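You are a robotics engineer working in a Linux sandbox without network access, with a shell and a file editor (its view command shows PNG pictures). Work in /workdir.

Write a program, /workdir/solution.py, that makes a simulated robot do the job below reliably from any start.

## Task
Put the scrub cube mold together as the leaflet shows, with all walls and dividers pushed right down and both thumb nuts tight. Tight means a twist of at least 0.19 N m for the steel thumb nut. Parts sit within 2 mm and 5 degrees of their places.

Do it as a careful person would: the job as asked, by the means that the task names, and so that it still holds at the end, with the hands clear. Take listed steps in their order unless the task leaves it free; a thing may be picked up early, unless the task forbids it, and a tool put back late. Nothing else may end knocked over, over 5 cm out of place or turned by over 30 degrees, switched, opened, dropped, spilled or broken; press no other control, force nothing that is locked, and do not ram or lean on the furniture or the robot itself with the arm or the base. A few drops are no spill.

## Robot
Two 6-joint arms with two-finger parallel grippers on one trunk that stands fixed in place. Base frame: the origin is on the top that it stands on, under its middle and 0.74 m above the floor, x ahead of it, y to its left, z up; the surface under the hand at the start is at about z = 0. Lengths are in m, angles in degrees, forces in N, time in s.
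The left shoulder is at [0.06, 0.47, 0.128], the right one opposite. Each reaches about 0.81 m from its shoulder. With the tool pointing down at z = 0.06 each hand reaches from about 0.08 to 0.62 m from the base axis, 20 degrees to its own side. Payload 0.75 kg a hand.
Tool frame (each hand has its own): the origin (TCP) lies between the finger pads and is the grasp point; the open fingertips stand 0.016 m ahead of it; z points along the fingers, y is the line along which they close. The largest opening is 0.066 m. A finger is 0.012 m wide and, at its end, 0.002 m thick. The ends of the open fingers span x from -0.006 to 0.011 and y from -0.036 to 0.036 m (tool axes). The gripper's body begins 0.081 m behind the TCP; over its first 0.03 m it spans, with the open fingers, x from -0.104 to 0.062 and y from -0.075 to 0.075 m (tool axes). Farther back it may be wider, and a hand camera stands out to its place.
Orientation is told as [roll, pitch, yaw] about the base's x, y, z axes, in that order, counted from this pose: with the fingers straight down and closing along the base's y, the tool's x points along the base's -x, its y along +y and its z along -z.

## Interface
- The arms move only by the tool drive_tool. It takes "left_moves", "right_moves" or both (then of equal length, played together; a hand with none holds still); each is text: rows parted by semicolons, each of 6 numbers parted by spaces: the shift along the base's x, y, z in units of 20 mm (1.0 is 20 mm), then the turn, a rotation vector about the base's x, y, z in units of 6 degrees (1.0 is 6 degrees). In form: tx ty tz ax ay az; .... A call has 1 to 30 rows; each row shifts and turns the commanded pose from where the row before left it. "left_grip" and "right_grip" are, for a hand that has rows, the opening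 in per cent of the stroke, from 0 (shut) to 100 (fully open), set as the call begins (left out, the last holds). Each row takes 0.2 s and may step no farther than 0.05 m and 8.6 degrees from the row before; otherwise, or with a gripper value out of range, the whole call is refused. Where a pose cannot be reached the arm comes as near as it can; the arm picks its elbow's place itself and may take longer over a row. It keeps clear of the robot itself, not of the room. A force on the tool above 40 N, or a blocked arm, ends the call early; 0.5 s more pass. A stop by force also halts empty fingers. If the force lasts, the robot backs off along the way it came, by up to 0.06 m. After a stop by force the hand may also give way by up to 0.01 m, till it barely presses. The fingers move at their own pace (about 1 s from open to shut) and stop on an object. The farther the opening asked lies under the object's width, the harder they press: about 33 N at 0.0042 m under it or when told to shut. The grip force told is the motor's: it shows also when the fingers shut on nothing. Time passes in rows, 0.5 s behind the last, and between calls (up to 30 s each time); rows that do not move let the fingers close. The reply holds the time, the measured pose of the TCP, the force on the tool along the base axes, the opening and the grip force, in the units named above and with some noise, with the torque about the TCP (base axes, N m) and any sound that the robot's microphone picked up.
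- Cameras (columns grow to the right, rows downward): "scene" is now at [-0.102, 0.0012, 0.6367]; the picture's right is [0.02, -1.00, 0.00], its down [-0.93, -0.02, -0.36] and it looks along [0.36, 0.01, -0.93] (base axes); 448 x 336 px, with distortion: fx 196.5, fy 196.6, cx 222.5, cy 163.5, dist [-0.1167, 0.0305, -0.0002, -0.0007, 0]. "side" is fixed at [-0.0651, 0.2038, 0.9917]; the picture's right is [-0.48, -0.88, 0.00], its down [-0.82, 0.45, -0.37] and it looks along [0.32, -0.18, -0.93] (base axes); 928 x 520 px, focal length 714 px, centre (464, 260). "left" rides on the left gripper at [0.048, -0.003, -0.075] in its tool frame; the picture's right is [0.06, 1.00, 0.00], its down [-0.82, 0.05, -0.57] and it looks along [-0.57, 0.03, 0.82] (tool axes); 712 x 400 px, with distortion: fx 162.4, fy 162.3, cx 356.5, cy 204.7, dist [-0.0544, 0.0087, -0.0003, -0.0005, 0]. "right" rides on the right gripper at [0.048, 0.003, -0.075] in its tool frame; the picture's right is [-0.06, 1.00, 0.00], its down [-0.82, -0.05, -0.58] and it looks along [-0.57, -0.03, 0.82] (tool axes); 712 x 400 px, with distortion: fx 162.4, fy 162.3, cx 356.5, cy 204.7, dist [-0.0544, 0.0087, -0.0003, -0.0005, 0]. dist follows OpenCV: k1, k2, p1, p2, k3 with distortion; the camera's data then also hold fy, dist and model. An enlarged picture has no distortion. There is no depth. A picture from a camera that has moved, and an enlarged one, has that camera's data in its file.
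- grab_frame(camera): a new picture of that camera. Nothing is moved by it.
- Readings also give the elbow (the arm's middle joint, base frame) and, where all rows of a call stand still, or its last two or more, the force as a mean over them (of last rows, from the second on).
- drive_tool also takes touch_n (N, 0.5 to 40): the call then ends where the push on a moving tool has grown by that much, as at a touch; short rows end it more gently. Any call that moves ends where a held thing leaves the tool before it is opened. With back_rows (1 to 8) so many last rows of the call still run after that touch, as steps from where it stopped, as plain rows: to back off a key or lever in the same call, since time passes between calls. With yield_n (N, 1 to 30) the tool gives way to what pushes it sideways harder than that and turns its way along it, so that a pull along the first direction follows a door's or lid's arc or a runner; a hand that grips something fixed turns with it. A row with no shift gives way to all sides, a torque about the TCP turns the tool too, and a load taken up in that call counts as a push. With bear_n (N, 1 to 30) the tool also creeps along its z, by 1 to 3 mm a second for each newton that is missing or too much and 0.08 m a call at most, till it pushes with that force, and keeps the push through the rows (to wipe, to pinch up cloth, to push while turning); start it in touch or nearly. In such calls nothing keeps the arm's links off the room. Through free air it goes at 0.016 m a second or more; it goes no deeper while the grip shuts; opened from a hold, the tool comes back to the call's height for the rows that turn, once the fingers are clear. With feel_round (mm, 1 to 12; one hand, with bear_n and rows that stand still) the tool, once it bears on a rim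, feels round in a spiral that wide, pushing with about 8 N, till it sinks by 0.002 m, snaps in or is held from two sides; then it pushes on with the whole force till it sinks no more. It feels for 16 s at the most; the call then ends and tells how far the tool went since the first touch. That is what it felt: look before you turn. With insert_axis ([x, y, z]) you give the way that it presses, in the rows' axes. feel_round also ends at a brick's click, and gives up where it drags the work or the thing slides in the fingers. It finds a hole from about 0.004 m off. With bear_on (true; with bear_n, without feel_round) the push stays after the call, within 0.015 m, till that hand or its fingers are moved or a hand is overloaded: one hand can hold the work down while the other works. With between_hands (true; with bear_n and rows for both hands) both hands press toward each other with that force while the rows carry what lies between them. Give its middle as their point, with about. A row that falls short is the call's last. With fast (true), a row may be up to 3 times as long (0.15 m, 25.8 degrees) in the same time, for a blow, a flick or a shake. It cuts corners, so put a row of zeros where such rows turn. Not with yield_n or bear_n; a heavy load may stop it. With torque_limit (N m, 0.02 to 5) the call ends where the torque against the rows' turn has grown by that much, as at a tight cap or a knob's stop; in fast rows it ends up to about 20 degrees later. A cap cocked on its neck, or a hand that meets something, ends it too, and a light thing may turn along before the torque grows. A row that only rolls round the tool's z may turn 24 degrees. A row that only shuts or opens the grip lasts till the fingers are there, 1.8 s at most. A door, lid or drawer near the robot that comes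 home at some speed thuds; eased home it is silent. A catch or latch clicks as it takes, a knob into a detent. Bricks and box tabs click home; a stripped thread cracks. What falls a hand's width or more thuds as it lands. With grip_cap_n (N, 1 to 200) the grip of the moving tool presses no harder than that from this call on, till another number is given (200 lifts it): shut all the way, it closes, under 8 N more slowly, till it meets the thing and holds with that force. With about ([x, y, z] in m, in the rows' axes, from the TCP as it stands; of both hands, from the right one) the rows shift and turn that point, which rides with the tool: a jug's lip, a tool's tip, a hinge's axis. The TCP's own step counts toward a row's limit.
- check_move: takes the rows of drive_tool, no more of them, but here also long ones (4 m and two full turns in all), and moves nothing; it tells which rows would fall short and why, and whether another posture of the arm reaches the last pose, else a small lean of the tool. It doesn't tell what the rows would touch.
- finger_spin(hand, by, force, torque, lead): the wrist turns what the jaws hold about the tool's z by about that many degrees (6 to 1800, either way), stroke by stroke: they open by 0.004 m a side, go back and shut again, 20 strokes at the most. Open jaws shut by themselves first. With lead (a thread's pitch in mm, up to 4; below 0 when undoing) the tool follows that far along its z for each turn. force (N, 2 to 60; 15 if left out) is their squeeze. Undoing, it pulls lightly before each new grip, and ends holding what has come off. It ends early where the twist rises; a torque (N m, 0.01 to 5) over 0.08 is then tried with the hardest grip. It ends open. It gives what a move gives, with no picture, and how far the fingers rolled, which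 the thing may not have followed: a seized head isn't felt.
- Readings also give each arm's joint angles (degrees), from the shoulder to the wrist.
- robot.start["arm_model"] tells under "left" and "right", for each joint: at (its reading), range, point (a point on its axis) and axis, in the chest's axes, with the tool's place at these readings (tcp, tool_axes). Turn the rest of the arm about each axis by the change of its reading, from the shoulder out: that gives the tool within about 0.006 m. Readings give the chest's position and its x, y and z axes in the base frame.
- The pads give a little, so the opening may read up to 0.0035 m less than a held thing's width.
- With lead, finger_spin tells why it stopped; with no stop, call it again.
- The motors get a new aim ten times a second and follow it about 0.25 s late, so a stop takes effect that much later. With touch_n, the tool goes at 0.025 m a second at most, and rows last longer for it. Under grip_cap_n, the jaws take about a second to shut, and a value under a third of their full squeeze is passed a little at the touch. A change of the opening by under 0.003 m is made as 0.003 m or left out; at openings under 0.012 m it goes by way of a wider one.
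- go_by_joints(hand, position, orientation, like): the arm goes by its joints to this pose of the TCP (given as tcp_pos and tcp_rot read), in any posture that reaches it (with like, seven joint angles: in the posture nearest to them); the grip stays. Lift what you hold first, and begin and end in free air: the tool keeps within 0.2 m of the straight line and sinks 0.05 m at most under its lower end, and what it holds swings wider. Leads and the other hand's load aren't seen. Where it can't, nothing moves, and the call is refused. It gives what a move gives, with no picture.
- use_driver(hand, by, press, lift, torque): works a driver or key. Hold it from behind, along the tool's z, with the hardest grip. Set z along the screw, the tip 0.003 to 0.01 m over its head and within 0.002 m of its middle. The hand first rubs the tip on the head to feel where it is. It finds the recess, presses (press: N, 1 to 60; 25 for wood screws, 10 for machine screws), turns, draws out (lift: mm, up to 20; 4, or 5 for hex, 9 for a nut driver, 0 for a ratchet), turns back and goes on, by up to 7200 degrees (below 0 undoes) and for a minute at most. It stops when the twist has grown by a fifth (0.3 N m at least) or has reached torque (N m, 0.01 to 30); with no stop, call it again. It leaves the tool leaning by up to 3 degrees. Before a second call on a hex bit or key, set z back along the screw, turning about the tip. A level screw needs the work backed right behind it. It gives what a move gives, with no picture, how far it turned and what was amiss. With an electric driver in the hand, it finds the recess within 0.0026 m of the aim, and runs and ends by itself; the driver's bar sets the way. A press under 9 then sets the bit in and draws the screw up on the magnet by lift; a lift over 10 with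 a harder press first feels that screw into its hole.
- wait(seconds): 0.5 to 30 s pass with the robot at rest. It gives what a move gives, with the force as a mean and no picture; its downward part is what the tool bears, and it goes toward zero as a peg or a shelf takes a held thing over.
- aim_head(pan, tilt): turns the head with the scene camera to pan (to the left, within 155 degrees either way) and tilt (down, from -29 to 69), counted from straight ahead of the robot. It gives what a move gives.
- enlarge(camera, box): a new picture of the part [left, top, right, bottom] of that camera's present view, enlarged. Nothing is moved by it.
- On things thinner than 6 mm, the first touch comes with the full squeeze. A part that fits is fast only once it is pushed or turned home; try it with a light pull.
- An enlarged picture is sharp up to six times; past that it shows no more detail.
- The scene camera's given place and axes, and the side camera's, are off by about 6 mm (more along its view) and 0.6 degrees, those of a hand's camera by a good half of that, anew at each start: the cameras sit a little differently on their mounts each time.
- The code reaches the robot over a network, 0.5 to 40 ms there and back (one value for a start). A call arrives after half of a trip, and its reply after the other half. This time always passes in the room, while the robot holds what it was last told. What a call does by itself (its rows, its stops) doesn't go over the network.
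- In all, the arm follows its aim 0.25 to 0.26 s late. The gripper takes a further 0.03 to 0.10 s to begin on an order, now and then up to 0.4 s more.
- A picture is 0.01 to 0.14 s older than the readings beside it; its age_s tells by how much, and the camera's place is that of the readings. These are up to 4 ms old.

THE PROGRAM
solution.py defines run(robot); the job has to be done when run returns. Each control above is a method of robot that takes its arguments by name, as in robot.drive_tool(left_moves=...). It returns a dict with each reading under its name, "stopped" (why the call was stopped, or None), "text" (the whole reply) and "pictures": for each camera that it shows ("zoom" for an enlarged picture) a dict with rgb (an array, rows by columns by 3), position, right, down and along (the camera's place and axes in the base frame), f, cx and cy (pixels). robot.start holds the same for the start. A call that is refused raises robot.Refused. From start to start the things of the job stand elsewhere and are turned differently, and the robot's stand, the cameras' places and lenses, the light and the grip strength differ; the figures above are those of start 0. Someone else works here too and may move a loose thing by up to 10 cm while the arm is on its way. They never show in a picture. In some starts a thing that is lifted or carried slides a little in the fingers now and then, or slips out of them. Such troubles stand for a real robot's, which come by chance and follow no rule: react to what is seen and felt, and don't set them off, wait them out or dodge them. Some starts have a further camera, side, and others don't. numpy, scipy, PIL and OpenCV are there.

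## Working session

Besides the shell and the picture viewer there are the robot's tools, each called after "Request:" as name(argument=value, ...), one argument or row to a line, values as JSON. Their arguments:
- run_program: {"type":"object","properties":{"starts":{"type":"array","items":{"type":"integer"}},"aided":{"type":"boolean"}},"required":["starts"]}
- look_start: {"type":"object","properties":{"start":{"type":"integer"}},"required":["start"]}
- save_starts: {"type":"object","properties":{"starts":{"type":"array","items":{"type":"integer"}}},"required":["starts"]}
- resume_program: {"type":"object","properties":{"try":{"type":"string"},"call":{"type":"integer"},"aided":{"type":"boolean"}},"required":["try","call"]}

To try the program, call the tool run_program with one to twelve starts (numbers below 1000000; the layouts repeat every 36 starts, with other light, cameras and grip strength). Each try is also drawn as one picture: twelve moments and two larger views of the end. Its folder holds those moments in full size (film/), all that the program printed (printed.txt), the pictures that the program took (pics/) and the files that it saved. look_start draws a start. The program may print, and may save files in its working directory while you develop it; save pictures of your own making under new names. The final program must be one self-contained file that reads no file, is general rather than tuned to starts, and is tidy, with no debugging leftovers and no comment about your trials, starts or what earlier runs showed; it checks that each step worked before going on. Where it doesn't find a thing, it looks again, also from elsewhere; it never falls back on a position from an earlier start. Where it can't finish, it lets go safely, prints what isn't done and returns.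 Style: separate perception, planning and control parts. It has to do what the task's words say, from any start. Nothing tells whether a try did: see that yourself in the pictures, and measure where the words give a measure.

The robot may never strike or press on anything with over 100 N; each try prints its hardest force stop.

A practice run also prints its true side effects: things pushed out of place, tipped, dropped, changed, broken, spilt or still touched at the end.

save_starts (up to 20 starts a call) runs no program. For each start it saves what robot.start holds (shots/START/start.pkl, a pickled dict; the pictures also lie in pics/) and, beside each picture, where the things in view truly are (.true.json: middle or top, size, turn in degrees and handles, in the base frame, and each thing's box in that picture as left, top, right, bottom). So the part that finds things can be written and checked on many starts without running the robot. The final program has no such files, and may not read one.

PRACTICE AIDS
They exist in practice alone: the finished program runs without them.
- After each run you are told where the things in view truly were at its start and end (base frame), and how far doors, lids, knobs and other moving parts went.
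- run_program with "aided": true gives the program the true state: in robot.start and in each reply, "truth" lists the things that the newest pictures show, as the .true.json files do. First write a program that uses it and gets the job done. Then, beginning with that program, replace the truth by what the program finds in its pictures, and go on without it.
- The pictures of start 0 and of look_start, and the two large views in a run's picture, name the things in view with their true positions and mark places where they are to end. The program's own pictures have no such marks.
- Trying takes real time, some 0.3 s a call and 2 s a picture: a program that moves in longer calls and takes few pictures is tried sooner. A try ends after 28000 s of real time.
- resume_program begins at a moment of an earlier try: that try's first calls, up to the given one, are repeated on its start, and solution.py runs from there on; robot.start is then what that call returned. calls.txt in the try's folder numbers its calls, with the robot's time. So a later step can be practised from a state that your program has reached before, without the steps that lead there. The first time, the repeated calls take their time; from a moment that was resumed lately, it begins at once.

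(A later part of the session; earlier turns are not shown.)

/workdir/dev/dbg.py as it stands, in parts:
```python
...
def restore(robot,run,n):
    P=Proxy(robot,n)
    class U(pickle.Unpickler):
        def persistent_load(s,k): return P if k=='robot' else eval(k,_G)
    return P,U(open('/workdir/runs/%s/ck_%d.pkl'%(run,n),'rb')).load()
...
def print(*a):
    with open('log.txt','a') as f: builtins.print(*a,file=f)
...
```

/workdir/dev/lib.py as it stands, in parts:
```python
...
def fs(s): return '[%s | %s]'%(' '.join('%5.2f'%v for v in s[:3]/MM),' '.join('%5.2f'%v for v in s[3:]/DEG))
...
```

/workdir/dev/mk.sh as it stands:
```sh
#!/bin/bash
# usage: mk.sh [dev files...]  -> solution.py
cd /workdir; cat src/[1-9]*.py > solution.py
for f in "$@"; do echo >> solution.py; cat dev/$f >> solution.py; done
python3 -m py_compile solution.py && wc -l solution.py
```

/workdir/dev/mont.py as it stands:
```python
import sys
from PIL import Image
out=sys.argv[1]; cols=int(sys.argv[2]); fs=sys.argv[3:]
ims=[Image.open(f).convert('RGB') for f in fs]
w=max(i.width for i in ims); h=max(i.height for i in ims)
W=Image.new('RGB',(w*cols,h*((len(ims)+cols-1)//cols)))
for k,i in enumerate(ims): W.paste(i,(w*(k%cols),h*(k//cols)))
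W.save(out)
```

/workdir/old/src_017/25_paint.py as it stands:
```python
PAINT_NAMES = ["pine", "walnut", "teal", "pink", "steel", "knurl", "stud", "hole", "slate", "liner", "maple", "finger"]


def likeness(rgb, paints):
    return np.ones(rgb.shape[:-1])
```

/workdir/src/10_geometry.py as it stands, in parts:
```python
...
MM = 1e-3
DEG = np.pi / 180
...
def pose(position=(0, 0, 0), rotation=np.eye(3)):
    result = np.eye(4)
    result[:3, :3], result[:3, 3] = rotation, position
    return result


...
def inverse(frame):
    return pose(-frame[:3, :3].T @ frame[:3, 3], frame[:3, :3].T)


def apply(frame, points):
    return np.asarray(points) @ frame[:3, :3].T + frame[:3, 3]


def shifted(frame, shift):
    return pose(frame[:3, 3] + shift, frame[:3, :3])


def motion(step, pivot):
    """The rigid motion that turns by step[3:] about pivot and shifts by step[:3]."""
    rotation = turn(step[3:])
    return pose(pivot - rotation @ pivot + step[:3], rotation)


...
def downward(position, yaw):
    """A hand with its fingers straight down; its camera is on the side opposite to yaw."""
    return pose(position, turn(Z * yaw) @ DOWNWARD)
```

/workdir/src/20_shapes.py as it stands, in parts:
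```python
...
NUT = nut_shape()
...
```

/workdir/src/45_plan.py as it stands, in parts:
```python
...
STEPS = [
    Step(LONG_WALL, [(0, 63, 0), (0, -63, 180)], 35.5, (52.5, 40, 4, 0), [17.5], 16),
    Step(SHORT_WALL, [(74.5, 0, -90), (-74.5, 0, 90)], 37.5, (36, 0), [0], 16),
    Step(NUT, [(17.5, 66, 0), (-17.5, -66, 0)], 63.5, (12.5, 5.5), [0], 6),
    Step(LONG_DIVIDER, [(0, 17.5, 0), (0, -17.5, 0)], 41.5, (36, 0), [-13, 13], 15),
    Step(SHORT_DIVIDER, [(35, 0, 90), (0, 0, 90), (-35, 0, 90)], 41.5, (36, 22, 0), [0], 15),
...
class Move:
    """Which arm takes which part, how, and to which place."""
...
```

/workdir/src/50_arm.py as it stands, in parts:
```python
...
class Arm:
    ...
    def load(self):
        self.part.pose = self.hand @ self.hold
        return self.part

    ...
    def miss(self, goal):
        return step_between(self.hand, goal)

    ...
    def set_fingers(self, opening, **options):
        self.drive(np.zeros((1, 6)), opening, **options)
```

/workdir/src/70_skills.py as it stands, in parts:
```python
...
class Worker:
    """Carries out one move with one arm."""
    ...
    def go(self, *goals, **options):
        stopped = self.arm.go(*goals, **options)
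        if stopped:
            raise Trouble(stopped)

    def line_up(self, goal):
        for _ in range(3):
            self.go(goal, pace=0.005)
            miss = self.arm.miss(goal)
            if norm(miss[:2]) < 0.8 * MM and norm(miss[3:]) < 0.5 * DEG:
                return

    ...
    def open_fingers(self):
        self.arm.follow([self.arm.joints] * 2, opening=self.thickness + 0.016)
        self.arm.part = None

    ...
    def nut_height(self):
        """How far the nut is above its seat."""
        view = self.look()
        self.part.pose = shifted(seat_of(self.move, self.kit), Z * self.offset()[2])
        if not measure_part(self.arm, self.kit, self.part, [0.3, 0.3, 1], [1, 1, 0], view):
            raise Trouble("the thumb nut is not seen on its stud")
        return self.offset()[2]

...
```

View /tmp/a.png

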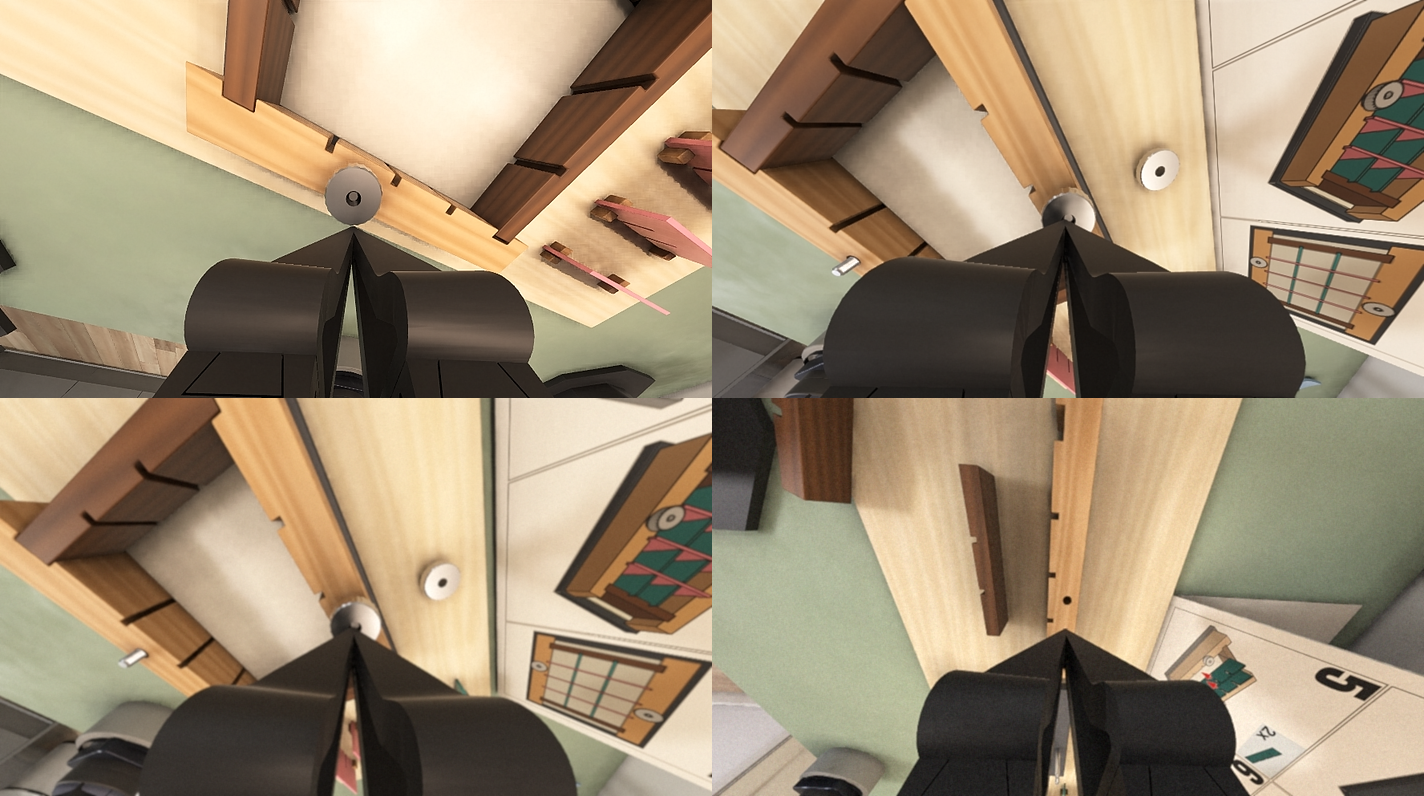

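```bash
cd /workdir; grep "checkpoint\|lowered" runs/019_start1/log.txt | tr '\n' ';'; sed -n '1,4p' dev/e11.py > dev/e13.py; cat >> dev/e13.py <<'EOF'
def run(robot):
    global STATE
    P,STATE=restore(robot,'019_start1',CK); kit,arms=STATE; a=arms[0]
    nut=[p for p in kit.placed if p.shape is NUT][0]; seat=kit.placed.pop(nut); kit.loose.append(nut)
    w=Worker(Move(STEPS[2],nut,0,a,None,seat),kit)
    for z in (13.5,9.5):
      for x in (0,-2,2,-4,4,-6,6):
        w.open_fingers(); w.go(downward(nut.centre+Z*0.035,150*DEG)); w.nut_height()
        rim=apply(nut.pose,Z*0.002); g=downward(rim,150*DEG)@pose(-np.array([x,0,z])*MM)
        w.line_up(g); w.nut_height(); h0=apply(inverse(a.hand),apply(nut.pose,Z*0.002))/MM
        a.set_fingers(0); w0=a.opening; start=a.hand; T=[]; st=None
        for ang in np.arange(3,22,2)*DEG:
            st=a.go(shifted(motion(np.r_[0,0,0,-Z*ang],nut.centre)@start,-Z*MM)); T.append(a.torque[2])
            if st: break
        try: w.nut_height()
        except Trouble: pass
        print('RES',x,z,h0,w0,a.opening,np.array(T),apply(inverse(a.hand),apply(nut.pose,Z*0.002))/MM)
EOF
```

```text
== checkpoint 43 long wall t=36;== checkpoint 58 lower t=54;  lowered t=62;== checkpoint 77 long wall t=67;== checkpoint 92 lower t=79;  lowered t=90;== checkpoint 115 short wall t=95;== checkpoint 130 lower t=108;  lowered t=116;== checkpoint 149 short wall t=121;== checkpoint 164 lower t=135;  lowered t=147;== checkpoint 191 thumb nut t=152;== checkpoint 206 lower t=165;  lowered t=169;== checkpoint 212 tighten t=169;== checkpoint 287 thumb nut t=268;== checkpoint 302 lower t=280;  lowered t=287;== checkpoint 312 tighten t=287;== checkpoint 372 trouble t=377;
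```

```bash
cd /workdir; echo "CK=287" >> dev/e13.py; dev/mk.sh dbg.py e13.py; sed -n '/checkpoint 4[0-9][0-9] long div/,$p' runs/019_start3/log.txt | cut -c1-120; r=runs/019_start3; ls $r/m07*; python3 dev/mont.py /tmp/a.png 2 $r/m07[0-5]*
```

```text
1380 solution.py
== checkpoint 419 long divider t=415
MOVE long divider right 0 cost 1.6 lean 15
  #69 part  [-2.60 -1.08 -0.96 | -0.13 -0.42  0.05] 0.99 103
    carr   [ 1.30 -3.83 70.75 |  0.13 -1.24  0.30] c432 F-6,-14,-4.9 #0 0.89 #0 0.95
    carr   [ 1.14  0.41 44.61 |  0.01 -1.14  0.23] c434 F1,1,3.8 #72 0.95 #0 0.93
  hold [ 2.25 -0.06 -1.93 | -0.02  0.37  0.22] w 0.0019 stretch 0.553 [ 66.  36.  59.   7.  70. 158.]
== checkpoint 434 lower t=428
    lowe 0 [ 0.21 -0.32 33.58 | -0.10 -1.07  0.04] c438 F3,8,2.6 #0 0.93 #73 0.92
    lowe 0 [ 0.05  0.86 32.13 | -0.00 -0.29  0.41] c441 F2,2,6.6 #0 0.91 #0 0.92
  #74 hold  [-0.17 -0.71  2.32 |  9.91  0.13  0.26] 0.83 0.95 78
    lowe 0 [-1.62  0.68 22.32 | -0.31  8.75  0.33] c443 F1,2,6.0 #74 0.95 #0 0.91
  #75 hold  [-0.14 -0.78  2.67 |  6.59  0.25  0.18] 0.81 0.89 86
    lowe 0 [ 0.29  0.74 21.92 | -0.24  6.75  0.32] c445 F-8,-23,5.4 #75 0.89 #0 0.92
  #76 hold  [-0.14  1.39  0.67 |  7.21  0.05  0.24] 0.88 0.96 78
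    lowe 1 [-1.94  1.02 25.80 |  0.45  7.43  0.12] c450 F-0,0,7.0 #76 0.96 #0 0.92
  #77 hold  [-0.12  0.68  0.88 |  7.48  0.08 -0.25] 0.76 0.98 69
  #78 mold FAILED [ 0.00  0.00  0.00 |  0.00  0.00  0.00] 0.26 0.51 344
TROUBLE the mold is not where it was
== checkpoint 455 trouble t=443
runs/019_start3/m070_part.jpg
runs/019_start3/m071_part.jpg
runs/019_start3/m072_hold.jpg
runs/019_start3/m073_mold.jpg
runs/019_start3/m074_hold.jpg
runs/019_start3/m075_hold.jpg
runs/019_start3/m076_hold.jpg
runs/019_start3/m077_hold.jpg
runs/019_start3/m078_mold.jpg
```

View /tmp/a.png

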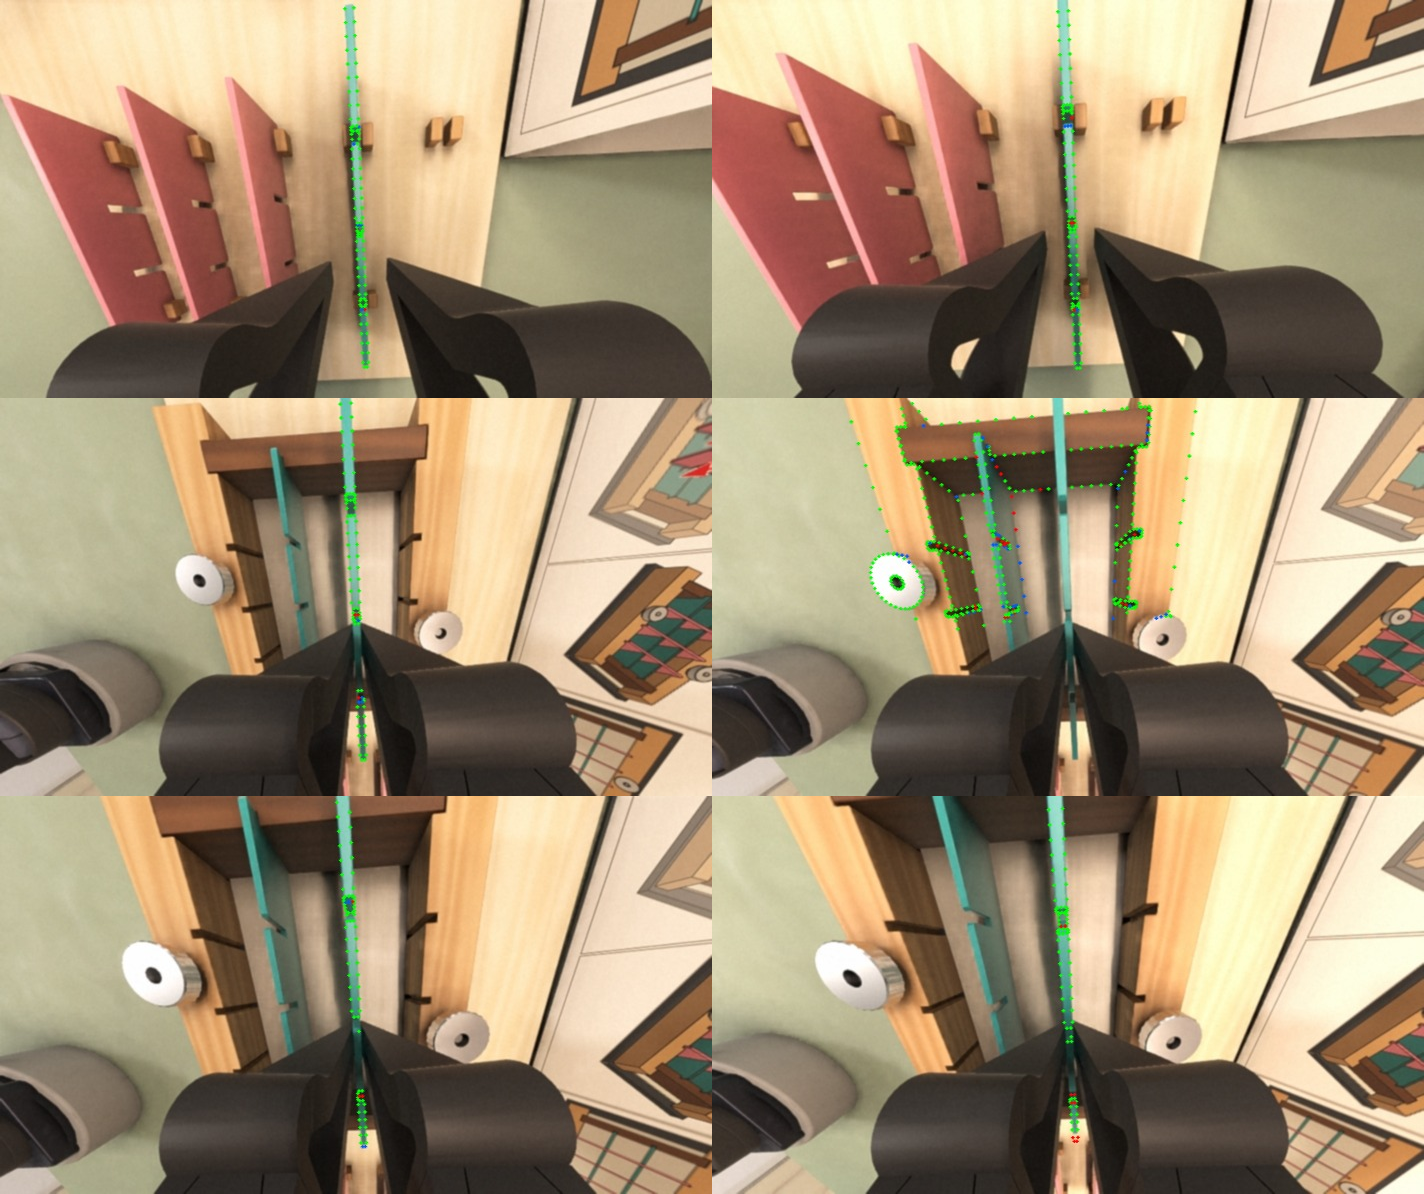

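Request:
resume_program(
  try="019_start1",
  call=287,
  aided=true,
)

```text
start 1: the program ran to its end; ended at 462 s after 249 calls; force stops 0; side effects: mould nut1 is still touched; picture: runs/020_start1/film.png
truly, at the start (base frame, m): long mold wall middle [0.432, 0.307, 0.029], turned -90.0 degrees; short mold wall middle [0.307, 0.307, 0.027], turned -90.0 degrees; long divider middle [0.391, -0.15, 0.031], turned -90.0 degrees; long mold wall middle [0.37, 0.307, 0.029], turned -90.0 degrees; short mold wall middle [0.21, 0.347, 0.027], turned -35.0 degrees; long divider middle [0.436, -0.15, 0.031], turned -90.0 degrees; short divider middle [0.258, -0.15, 0.031], turned -90.0 degrees; short divider middle [0.303, -0.15, 0.031], turned -90.0 degrees; short divider middle [0.346, -0.15, 0.031], turned -90.0 degrees; steel thumb nut middle [0.434, 0.04, 0.017], turned 0.0 degrees; steel thumb nut middle [0.445, 0.143, 0.017], turned 83.0 degrees; mold base middle [0.307, 0.075, 0.043], turned -90.0 degrees; mold parts board middle [0.337, 0.075, 0.011], turned -90.0 degrees; mold leaflet middle [0.578, 0.076, 0.133], turned -92.0 degrees
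truly, at the end (base frame, m): long mold wall middle [0.239, 0.077, 0.045], turned 93.0 degrees; short mold wall middle [0.307, 0.006, 0.047], turned -177.0 degrees; long divider middle [0.391, -0.15, 0.031], turned -90.0 degrees; long mold wall middle [0.365, 0.084, 0.045], turned -87.0 degrees; short mold wall middle [0.298, 0.155, 0.047], turned 3.0 degrees; long divider middle [0.436, -0.15, 0.031], turned -90.0 degrees; short divider middle [0.258, -0.15, 0.031], turned -90.0 degrees; short divider middle [0.303, -0.15, 0.031], turned -90.0 degrees; short divider middle [0.346, -0.15, 0.031], turned -90.0 degrees; steel thumb nut middle [0.434, 0.04, 0.017], turned 0.0 degrees; steel thumb nut middle [0.369, 0.066, 0.073], turned 2.0 degrees; mold parts board middle [0.337, 0.075, 0.011], turned -90.0 degrees; mold base middle [0.302, 0.08, 0.043], turned -87.0 degrees; mold leaflet middle [0.578, 0.076, 0.133], turned -92.0 degrees
```

```bash
cd /workdir; grep "RES\|STOP" runs/020_start1/log.txt | cut -c1-170; grep -A14 "MOVE long div" runs/019_start3/log.txt | head -18 | cut -c1-120
```

```text
RES 0 13.5 [-2.48 -0.96 24.41] 0.0 0.0 [ 0.    0.05  0.04  0.03  0.   -0.01  0.03  0.02  0.05  0.05] [-3.   -2.52 30.65]
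RES -2 13.5 [-4.26 -3.07 25.49] 0.0 0.0 [ 0.    0.02  0.   -0.01  0.02  0.01  0.02  0.02  0.04  0.  ] [-4.84 -3.44 31.54]
RES 2 13.5 [-0.23 -1.82 22.87] 0.0 0.0 [ 0.02  0.06 -0.01 -0.01 -0.03  0.01  0.03  0.02  0.    0.  ] [-0.86 -2.38 33.28]
RES -4 13.5 [-5.39 -1.58 23.16] 0.0 0.0 [0.02 0.03 0.03 0.04 0.05 0.01 0.02 0.   0.01 0.04] [-7.01 -2.78 32.35]
RES 4 13.5 [ 1.8  -0.74 22.38] 0.0 0.0 [ 0.    0.04  0.    0.03 -0.03  0.    0.05  0.02  0.04  0.01] [ 1.13 -2.14 32.56]
RES -6 13.5 [-8.5  -0.34 24.56] 0.0 0.0 [ 0.02  0.03  0.03  0.04  0.03  0.    0.03  0.02 -0.02  0.02] [-9.98 -2.29 35.14]
RES 6 13.5 [ 3.5  -1.54 22.5 ] 0.0 0.0 [ 0.01  0.02 -0.02  0.01  0.    0.02 -0.01  0.05  0.05  0.05] [ 3.36 -2.7  30.88]
   STOP 433 drive_tool stopped in row 1 (left hand): the held thing left the tool; the commanded pose is now the measured one
RES 0 9.5 [-0.81 -0.7  19.87] 0.0248 0.0 [-0.08 -0.07 -0.09 -0.06  0.02] [-2.25 -1.09 25.91]
RES -2 9.5 [-3.91 -0.38 19.22] 0.0244 0.0241 [0.06 0.15 0.13 0.17 0.19 0.22 0.12 0.29 0.29 0.18] [-3.19 -0.1  19.12]
RES 2 9.5 [ 1.8  -1.81 14.22] 0.0248 0.0241 [0.05 0.24 0.22 0.17 0.19 0.14 0.05 0.09 0.14 0.22] [ 0.89 -0.14 14.14]
   STOP 484 drive_tool stopped in row 1 (left hand): the held thing left the tool; the commanded pose is now the measured one
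RES -4 9.5 [-4.11 -1.77 17.93] 0.0224 0.0 [-0.02  0.06  0.09 -0.01] [-16.05   1.82  18.7 ]
RES 4 9.5 [ 2.84 -1.01 16.37] 0.0248 0.0244 [0.12 0.15 0.13 0.06 0.13 0.1  0.3  0.37 0.41 0.36] [ 1.93 -0.28 16.65]
   STOP 516 drive_tool stopped in row 1 (left hand): the held thing left the tool; the commanded pose is now the measured one
RES -6 9.5 [-5.97 -2.93 18.53] 0.0218 0.0 [-0.01  0.12  0.16  0.01] [-11.26  -2.38  21.79]
RES 6 9.5 [ 4.19 -1.05 15.05] 0.0248 0.0244 [0.11 0.15 0.12 0.07 0.16 0.15 0.34 0.36 0.41 0.37] [ 3.46 -0.26 15.48]
MOVE long divider right 1 cost 1.3 lean 10
  #63 part  [-2.54 -1.87 -0.71 |  0.02 -0.27  0.00] 0.95 102
    carr   [ 0.15 -2.59 70.00 |  0.28 -1.24  0.24] c401 F-7,-16,-3.9 #0 0.93 #0 0.93
    carr   [ 0.52 -0.70 41.68 | -0.19 -1.26  0.24] c403 F1,4,3.0 #0 0.97 #0 0.92
  hold [ 0.08 -0.07 -1.79 |  0.04  0.28  0.23] w 0.0019 stretch 0.558 [ 71.  37.  57.   4.  76. 163.]
== checkpoint 403 lower t=404
    lowe 0 [ 0.21  0.01 32.82 |  0.10 -1.21  0.10] c406 F2,3,2.4 #66 0.99 #0 0.91
    lowe 0 [ 0.38 -0.06 18.94 | -0.18 -0.23  0.07] c408 F6,19,-0.6 #0 0.96 #67 0.92
    lowe 0 [ 0.57  0.02  8.13 | -0.12 -0.06  0.00] c410 F0,1,4.9 #0 0.95 #0 0.92
    lowe 0 [-0.63  0.35  0.23 |  0.02  0.23  0.24] c413 F0,0,6.9 #0 0.95 #0 0.92
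  lowered t=410
    run1   [ 0.11  0.33 -0.00 |  0.00 -0.00 -0.03] c419 F1,3,-5.4 #0 0.95 #0 0.91
  PLAY #68 0.94 0.94 0.96 0.98 0.90 0.92 0.84 [-0.05  0.04  0.00 |  0.00 -0.00 -0.04]
== checkpoint 419 long divider t=415
MOVE long divider right 0 cost 1.6 lean 15
  #69 part  [-2.60 -1.08 -0.96 | -0.13 -0.42  0.05] 0.99 103
    carr   [ 1.30 -3.83 70.75 |  0.13 -1.24  0.30] c432 F-6,-14,-4.9 #0 0.89 #0 0.95
    carr   [ 1.14  0.41 44.61 |  0.01 -1.14  0.23] c434 F1,1,3.8 #72 0.95 #0 0.93
```

```bash
cd /workdir/dev; python3 - <<'EOF'
from lib import *
for s in (1,3,4,8,2,26):
    M=pickle.load(open(f'/workdir/runs/019_start{s}/miss.pkl','rb')); print(s)
    for i,m in enumerate(M):
        near=[x[0] for x in M[max(i-2,0):i+4]]
        if (m[0]!='twist_tight' and 'twist_tight' in near) or i>len(M)-2: print('  ',m[0],fs(m[6]),m[7])
EOF
```

```text
1
   line_up [-1.41  1.65 -6.83 |  0.66  0.75 -1.59] [-7.3  8.3 -2.5]
   line_up [-0.20  0.79 -5.18 |  0.54  0.45 -1.90] [ 5.9 -6.9  3.3]
   line_up [ 0.01  0.40 -5.09 |  0.48  0.37 -2.00] [-4.2  5.6 -2. ]
   let_go [-0.69  1.95 -9.07 |  1.10  0.50 -1.59] [ 2.2 -2.5 -5.7]
   run1 [-0.33  2.49 -9.38 |  0.85  0.79 -1.76] [  7.2 -14.5   1.5]
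   line_up [ 8.04  3.78 -1.38 |  0.32 -0.34 -0.35] [ 0.3 -1.8  0.8]
   line_up [ 7.64  3.78 -1.48 |  0.31 -0.34 -0.54] [-1.8  5.  -2.2]
   line_up [ 7.94  3.98 -1.58 |  0.31 -0.34 -0.54] [-0.4 -0.2 -1.4]
   rise [-0.82  2.12 -6.71 |  1.09  0.40  0.11] [ 0.7 -1.8 -6.5]
3
   line_up [-1.37  2.06 -4.53 |  0.80  0.28 -1.33] [-1.9  7.4 -2.5]
   line_up [-0.68  1.26 -4.34 |  0.66  0.25 -1.22] [ 1.6 -2.7  3. ]
   line_up [-0.57  1.06 -4.14 |  0.61  0.17 -1.22] [ 0.9 -3.9  2.8]
   let_go [-0.86  2.28 -5.84 |  0.89  0.33 -1.15] [ 0.  -1.3 -7.7]
   run1 [-1.25  0.96 -6.47 |  1.03  0.28 -1.17] [-4.7 10.  -3.5]
   line_up [-0.31  1.99 -3.65 |  0.69  0.25 -1.96] [ 2.3 -1.2  0.1]
   line_up [-0.22  0.89 -2.96 |  0.47  0.30 -1.96] [ 3.7 -6.8 -0.2]
   line_up [-0.21  0.69 -3.46 |  0.47  0.30 -1.96] [-4.5  7.1 -2.7]
   let_go [-0.98  2.16 -8.32 |  1.24  0.64 -2.25] [ 0.9 -1.8 -5.4]
   run1 [-0.08  4.74 -9.25 |  1.05  0.70 -2.14] [  6.1 -13.1   1.7]
   rise [ 7.49 15.98  0.77 |  0.28 -0.22 -0.21] [ 1.6  5.1 -4.7]
4
   line_up [-1.29  2.73 -6.99 |  1.25  0.58 -2.56] [-5.5 11.2 -2.5]
   line_up [-1.28  1.83 -6.68 |  1.02  0.58 -2.76] [ 2.4 -5.3  2.7]
   line_up [-0.28  1.14 -6.59 |  0.80  0.36 -2.55] [-1.6  2.6  0.2]
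   rise [-1.78  1.54 -7.47 |  1.15  0.79 -0.08] [ 0.1  0.2 -6.2]
8
   line_up [-0.44  2.35 -8.47 |  1.26  0.64 -2.16] [-6.8 10.4 -2.5]
   line_up [-0.12  1.46 -7.54 |  0.85  0.54 -2.05] [-5.3  8.  -0.7]
   line_up [ 0.79  0.87 -7.76 |  0.69  0.27 -2.35] [-3.1  5.4  1.8]
   rise [-1.50  2.28 -8.78 |  1.02  0.65  0.06] [ 0.4 -1.3 -4.5]
2
   rise [-0.27  2.03 -5.97 |  1.03  0.27  0.21] [ 0.8 -1.7 -5.5]
26
   rise [ 1.34 -0.58  1.17 |  0.01 -0.09  0.00] [-4.3  1.7 -2.7]
```

```bash
cd /workdir && ls src dev runs && wc -l src/* && cat src/10_geometry.py src/20_shapes.py src/25_paint.py
```

```text
dev:
ba.py
base0.py
c7.py
dbg.py
e1.py
e10.py
e11.py
e12.py
e13.py
e2.py
e3.py
e4.py
e5.py
e6.py
e7.py
e8.py
e9.py
f1.py
f2.py
f3.py
f4.py
fing.py
kin.py
kin0.py
lib.py
m1.py
mk.sh
mont.py
p1.py
p2.py
plot.py
t1.py
t2.py
t3.py
t4.py
t5.py
t6.py
t7.py
t8.py
t9.py
v1.py

runs:
006_start26
006_start33
006_start34
017_start1
017_start3
017_start4
017_start8
018_start1
018_start3
018_start4
019_start1
019_start2
019_start26
019_start3
019_start4
019_start8
020_start1

src:
10_geometry.py
20_shapes.py
25_paint.py
30_edges.py
42_sight.py
45_plan.py
50_arm.py
70_skills.py
   93 src/10_geometry.py
  179 src/20_shapes.py
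   34 src/25_paint.py
  265 src/30_edges.py
  145 src/42_sight.py
  109 src/45_plan.py
  236 src/50_arm.py
  207 src/70_skills.py
 1268 total
import copy
import itertools

import cv2
import numpy as np
from scipy.spatial import ConvexHull
from scipy.spatial.transform import Rotation

MM = 1e-3
DEG = np.pi / 180
X, Y, Z = np.eye(3)


# ======================================================================
# Geometry: poses are 4 x 4 matrices, small motions are [shift, turn]
# ======================================================================

def turn(vector):
    return Rotation.from_rotvec(vector).as_matrix()


def turn_vector(rotation):
    return Rotation.from_matrix(rotation).as_rotvec()


def pose(position=(0, 0, 0), rotation=np.eye(3)):
    result = np.eye(4)
    result[:3, :3], result[:3, 3] = rotation, position
    return result


def flat_pose(x, y, z, yaw=0.0):
    return pose((x, y, z), turn(Z * yaw))


def inverse(frame):
    return pose(-frame[:3, :3].T @ frame[:3, 3], frame[:3, :3].T)


def apply(frame, points):
    return np.asarray(points) @ frame[:3, :3].T + frame[:3, 3]


def shifted(frame, shift):
    return pose(frame[:3, 3] + shift, frame[:3, :3])


def motion(step, pivot):
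    """The rigid motion that turns by step[3:] about pivot and shifts by step[:3]."""
    rotation = turn(step[3:])
    return pose(pivot - rotation @ pivot + step[:3], rotation)


def stepped(frame, step):
    return pose(frame[:3, 3] + step[:3], turn(step[3:]) @ frame[:3, :3])


def step_between(start, goal):
    return np.r_[goal[:3, 3] - start[:3, 3], turn_vector(goal[:3, :3] @ start[:3, :3].T)]


def norm(vector):
    return float(np.linalg.norm(vector))


def unit(vectors):
    return vectors / np.maximum(np.linalg.norm(vectors, axis=-1, keepdims=True), 1e-12)


def heading(vector):
    return float(np.arctan2(vector[1], vector[0]))


def wrap(angle):
    return (angle + np.pi) % (2 * np.pi) - np.pi


def spread(shift_mm, turn_deg, axes=np.eye(3)):
    """Square root of the covariance of a small motion, from deviations along the given axes."""
    result = np.zeros((6, 6))
    result[:3, :3] = axes * (np.ones(3) * shift_mm * MM)
    result[3:, 3:] = axes * (np.ones(3) * turn_deg * DEG)
    return result


DOWNWARD = np.diag([-1.0, 1.0, -1.0])


def downward(position, yaw):
    """A hand with its fingers straight down; its camera is on the side opposite to yaw."""
    return pose(position, turn(Z * yaw) @ DOWNWARD)


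# ======================================================================
# The kit: shapes in their own frames (x along, y across, z up)
# ======================================================================

class Shape:
    """Edges to match in pictures and convex solids that hide things. Built in mm, kept in m."""

    def __init__(self, name, size):
        self.name = name
        self.size = np.array(size, float) * MM
        self.edges = np.zeros((0, 4, 3))      # two ends, then the normals of the two faces
        self.paints = []
        self.rods = []                        # upright cylinders: centre, radius, low, high, paint
        self.solids = []                      # half spaces [normal, offset]
        self.hulls = []

    def add_edge(self, a, b, normal_a, normal_b, paint):
        edge = [np.multiply(a, MM), np.multiply(b, MM), normal_a, normal_b]
        self.edges = np.concatenate([self.edges, [edge]])
        self.paints.append(paint)

    def add_solid(self, corners):
        corners = np.array(corners, float) * MM
        self.solids.append(np.unique(ConvexHull(corners).equations.round(7), axis=0))
        self.hulls.append(corners)

    def add_box(self, xs, ys, zs):
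        self.add_solid(list(itertools.product(xs, ys, zs)))

    def add_prism(self, outline, low, high, paint, axes=np.eye(3), ribs=True, rims=(0, 1)):
        """Edges of an anticlockwise outline drawn out along the third of the axes."""
        points = np.array(outline, float)
        along = unit(np.roll(points, -1, 0) - points)
        normals = np.c_[along[:, 1], -along[:, 0]] @ axes[:2]
        points = points @ axes[:2]
        for i, a in enumerate(points):
            b = points[(i + 1) % len(points)]
            for rim in rims:
                lift = axes[2] * (low, high)[rim]
                self.add_edge(a + lift, b + lift, normals[i], axes[2] * (2 * rim - 1), paint)
            if ribs:
                self.add_edge(a + axes[2] * low, a + axes[2] * high, normals[i - 1], normals[i], paint)

    def add_rod(self, x, y, radius, low, high, paint):
        self.rods.append((np.array([x, y, 0]) * MM, radius * MM, low * MM, high * MM, paint))
        self.add_solid([(*p, z) for p in circle(x, y, radius - 0.2, 10) for z in (low, high)])

    def add_hole(self, x, y, radius, z):
        self.add_prism(circle(x, y, radius, 12), z, z, "hole", ribs=False, rims=(1,))
        self.edges[-12:, 2] = -Z


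def circle(x, y, radius, count):
    """A polygon whose sides touch the circle at their middles."""
    angles = np.arange(count) * 2 * np.pi / count
    return [x, y] + radius / np.cos(np.pi / count) * np.c_[np.cos(angles), np.sin(angles)]


def rectangle(length, width):
    return np.array([(-1, -1), (1, -1), (1, 1), (-1, 1)]) * [length / 2, width / 2]


def wall_shape(name, size, grooves, paint):
    """A wall whose grooves (middle, width, depth) open toward -y."""
    shape = Shape(name, size)
    x, y, z = np.array(size) / 2
    outline, ends = [(-x, -y)], [-x]
    for middle, width, depth in grooves:
        a, b = middle - width / 2, middle + width / 2
        outline += [(a, -y), (a, depth - y), (b, depth - y), (b, -y)]
        ends += [a, b]
    shape.add_prism(outline + [(x, -y), (x, y), (-x, y)], -z, z, paint)
    shape.add_box((-x, x), (grooves[0][2] - y, y), (-z, z))
    for span in np.reshape(ends + [x], (-1, 2)):
        shape.add_box(span, (-y, y), (-z, z))
    return shape


def divider_shape(name, length, slots, slots_up, paint):
    shape = Shape(name, (length, 3, 44))
    x, z, side = length / 2, 22, 1 if slots_up else -1
    notches, ends = [], [-x]
    for middle in slots:
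        a, b = middle - 1.9, middle + 1.9
        notches += [(a - 1, side * z), (a, side * (z - 2)), (a, 0), (b, 0), (b, side * (z - 2)), (b + 1, side * z)]
        ends += [a, b]
    foot = [(-x, 1.5 - z), (1.5 - x, -z)] + ([] if slots_up else notches) + [(x - 1.5, -z), (x, 1.5 - z)]
    top = [(x, z)] + (notches[::-1] if slots_up else []) + [(-x, z)]
    shape.add_prism(foot + top, -1.5, 1.5, paint, axes=np.array([X, Z, -Y]))
    shape.add_box((-x, x), (-1.5, 1.5), (0, -side * z))
    for span in np.reshape(ends + [x], (-1, 2)):
        shape.add_box(span, (-1.5, 1.5), (-z, z))
    return shape


def long_wall_shape():
    grooves = [(-74.5, 12.8, 5), (-35, 3.8, 5), (0, 3.8, 5), (35, 3.8, 5), (74.5, 12.8, 5)]
    shape = wall_shape("long wall", (187.8, 23.9, 39.9), grooves, "pine")
    shape.add_hole(17.5, 3, 3.5, 19.95)
    return shape


def nut_shape():
    shape = Shape("thumb nut", (26, 26, 16))
    shape.add_rod(0, 0, 12.7, -2, 7.3, "knurl")
    shape.add_rod(0, 0, 7.5, -8, -2, "knurl")
    shape.add_prism(circle(0, 0, 12.35, 32), 8, 8, "steel", ribs=False, rims=(1,))
    shape.add_hole(0, 0, 3, 8)
    return shape


def base_shape():
    """The mold base; its origin is the middle of its foot."""
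    shape = Shape("mold base", (200, 160, 68))
    shape.add_prism(rectangle(199.8, 159.8), 2.3, 15.05, "slate")
    shape.add_box((-99.9, 99.9), (-79.9, 79.9), (2.3, 15))
    shape.add_prism(rectangle(176.3, 101.55), 15.5, 19.5, "liner", ribs=False, rims=(1,))
    shape.add_box((-88, 88), (-50.7, 50.7), (14, 19.3))
    for side in (1, -1):
        shape.add_rod(17.5 * side, 66 * side, 3, 15.5, 66.5, "stud")
    return shape


def board_shape():
    """The parts board; its origin is the middle of its top."""
    shape = Shape("parts board", (680, 270, 9))
    shape.add_prism(rectangle(679.4, 269.4), -9, -0.3, "maple", ribs=False, rims=(1,))
    shape.add_box((-339.7, 339.7), (-134.7, 134.7), (-9, -1.5))
    return shape


def finger_shape(opening):
    """The outline of both fingertips as the hand's camera sees it, in the tool's frame."""
    shape = Shape("fingers", (0, 0, 0))
    for side in (1, -1):
        outline = np.array([(13.1, 8.4, -4.5), (9.5, 0.3, 14), (9, 0, 16.5), (-1.9, 0, 16.5), (-12.1, 2.8, -13.5)])
        outline[:, 1] = side * (outline[:, 1] + opening / MM / 2)
        shape.add_edge(outline[0], outline[1], X - Z, X + 2 * Z, "finger")
        for a, b in zip(outline[2:], outline[3:]):
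            shape.add_edge(a, b, -side * Y, Z - X, "finger")
    return shape


def hand_shape(opening):
    """What the gripper hides, in the tool's frame."""
    shape, half = Shape("hand", (0, 0, 0)), opening / MM / 2
    for side in (1, -1):
        tip = itertools.product((-3, 10), side * (half + np.array([-0.7, 2.5])), [17.5])
        knuckle = itertools.product((-23, 23), side * (half + np.array([3.5, 26])), [-42])
        shape.add_solid([*tip, *knuckle])
        shape.add_box((-34, 30), (side * (half + 3.5), side * (half + 32)), (-81, -38))
    shape.add_box((-104, 40), (-75, 75), (-140, -77))
    return shape


LONG_WALL = long_wall_shape()
SHORT_WALL = wall_shape("short wall", (111, 11.8, 35.9), [(-17.5, 3.9, 3.9), (17.5, 3.9, 3.9)], "walnut")
LONG_DIVIDER = divider_shape("long divider", 144, (-35, 0, 35), True, "teal")
SHORT_DIVIDER = divider_shape("short divider", 111, (-17.5, 17.5), False, "pink")
NUT = nut_shape()
BASE = base_shape()
BOARD = board_shape()
PAD = np.array([3.5, 0, 13.5]) * MM      # where the fingertips pinch, in the tool's frame


class Body:
    """A shape at a pose in the room."""

    def __init__(self, shape, at):
        self.shape, self.pose = shape, at

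    @property
    def centre(self):
        return self.pose[:3, 3]

    def corners(self):
        return apply(self.pose, np.concatenate(self.shape.hulls))


# ======================================================================
# Perception: colours
# ======================================================================

PAINTS = {      # ranges of redness, blueness and brightness
    "pine": ((0.0, 0.42), (-0.55, -0.2), (50, 235)),
    "walnut": ((0.12, 0.45), (-0.42, -0.04), (25, 160)),
    "teal": ((-1.0, -0.12), (-0.18, 0.08), (30, 235)),
    "pink": ((0.03, 0.8), (-0.1, 0.1), (45, 250)),
    "steel": ((-0.05, 0.12), (-0.12, 0.05), (80, 255)),
    "knurl": ((-0.05, 0.22), (-0.3, 0.05), (40, 255)),
    "stud": ((-0.05, 0.22), (-0.3, 0.05), (25, 255)),
    "hole": ((-0.1, 0.5), (-0.6, 0.1), (0, 150)),
    "slate": ((-0.05, 0.2), (-0.23, 0.08), (15, 150)),
    "liner": ((-0.05, 0.22), (-0.22, 0.05), (60, 255)),
    "maple": ((-0.02, 0.18), (-0.28, -0.02), (110, 255)),
    "finger": ((-0.15, 0.25), (-0.25, 0.15), (0, 110)),
}
PAINT_NAMES, PAINT_RANGES = list(PAINTS), np.array(list(PAINTS.values()))


def tints(rgb):
    """Redness and blueness (log ratios to green) and brightness."""
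    logs = np.log(rgb + 20)
    return np.stack([logs[..., 0] - logs[..., 1], logs[..., 2] - logs[..., 1], rgb.mean(-1)], -1)


def likeness(rgb, paints):
    """From 1 for colours within the paints' ranges to 0 for those well outside."""
    seen, ranges = tints(rgb), PAINT_RANGES[paints]
    outside = (seen - np.clip(seen, ranges[..., 0], ranges[..., 1])) / [0.06, 0.06, 25]
    return np.exp(-0.5 * (outside ** 2).sum(-1))
```

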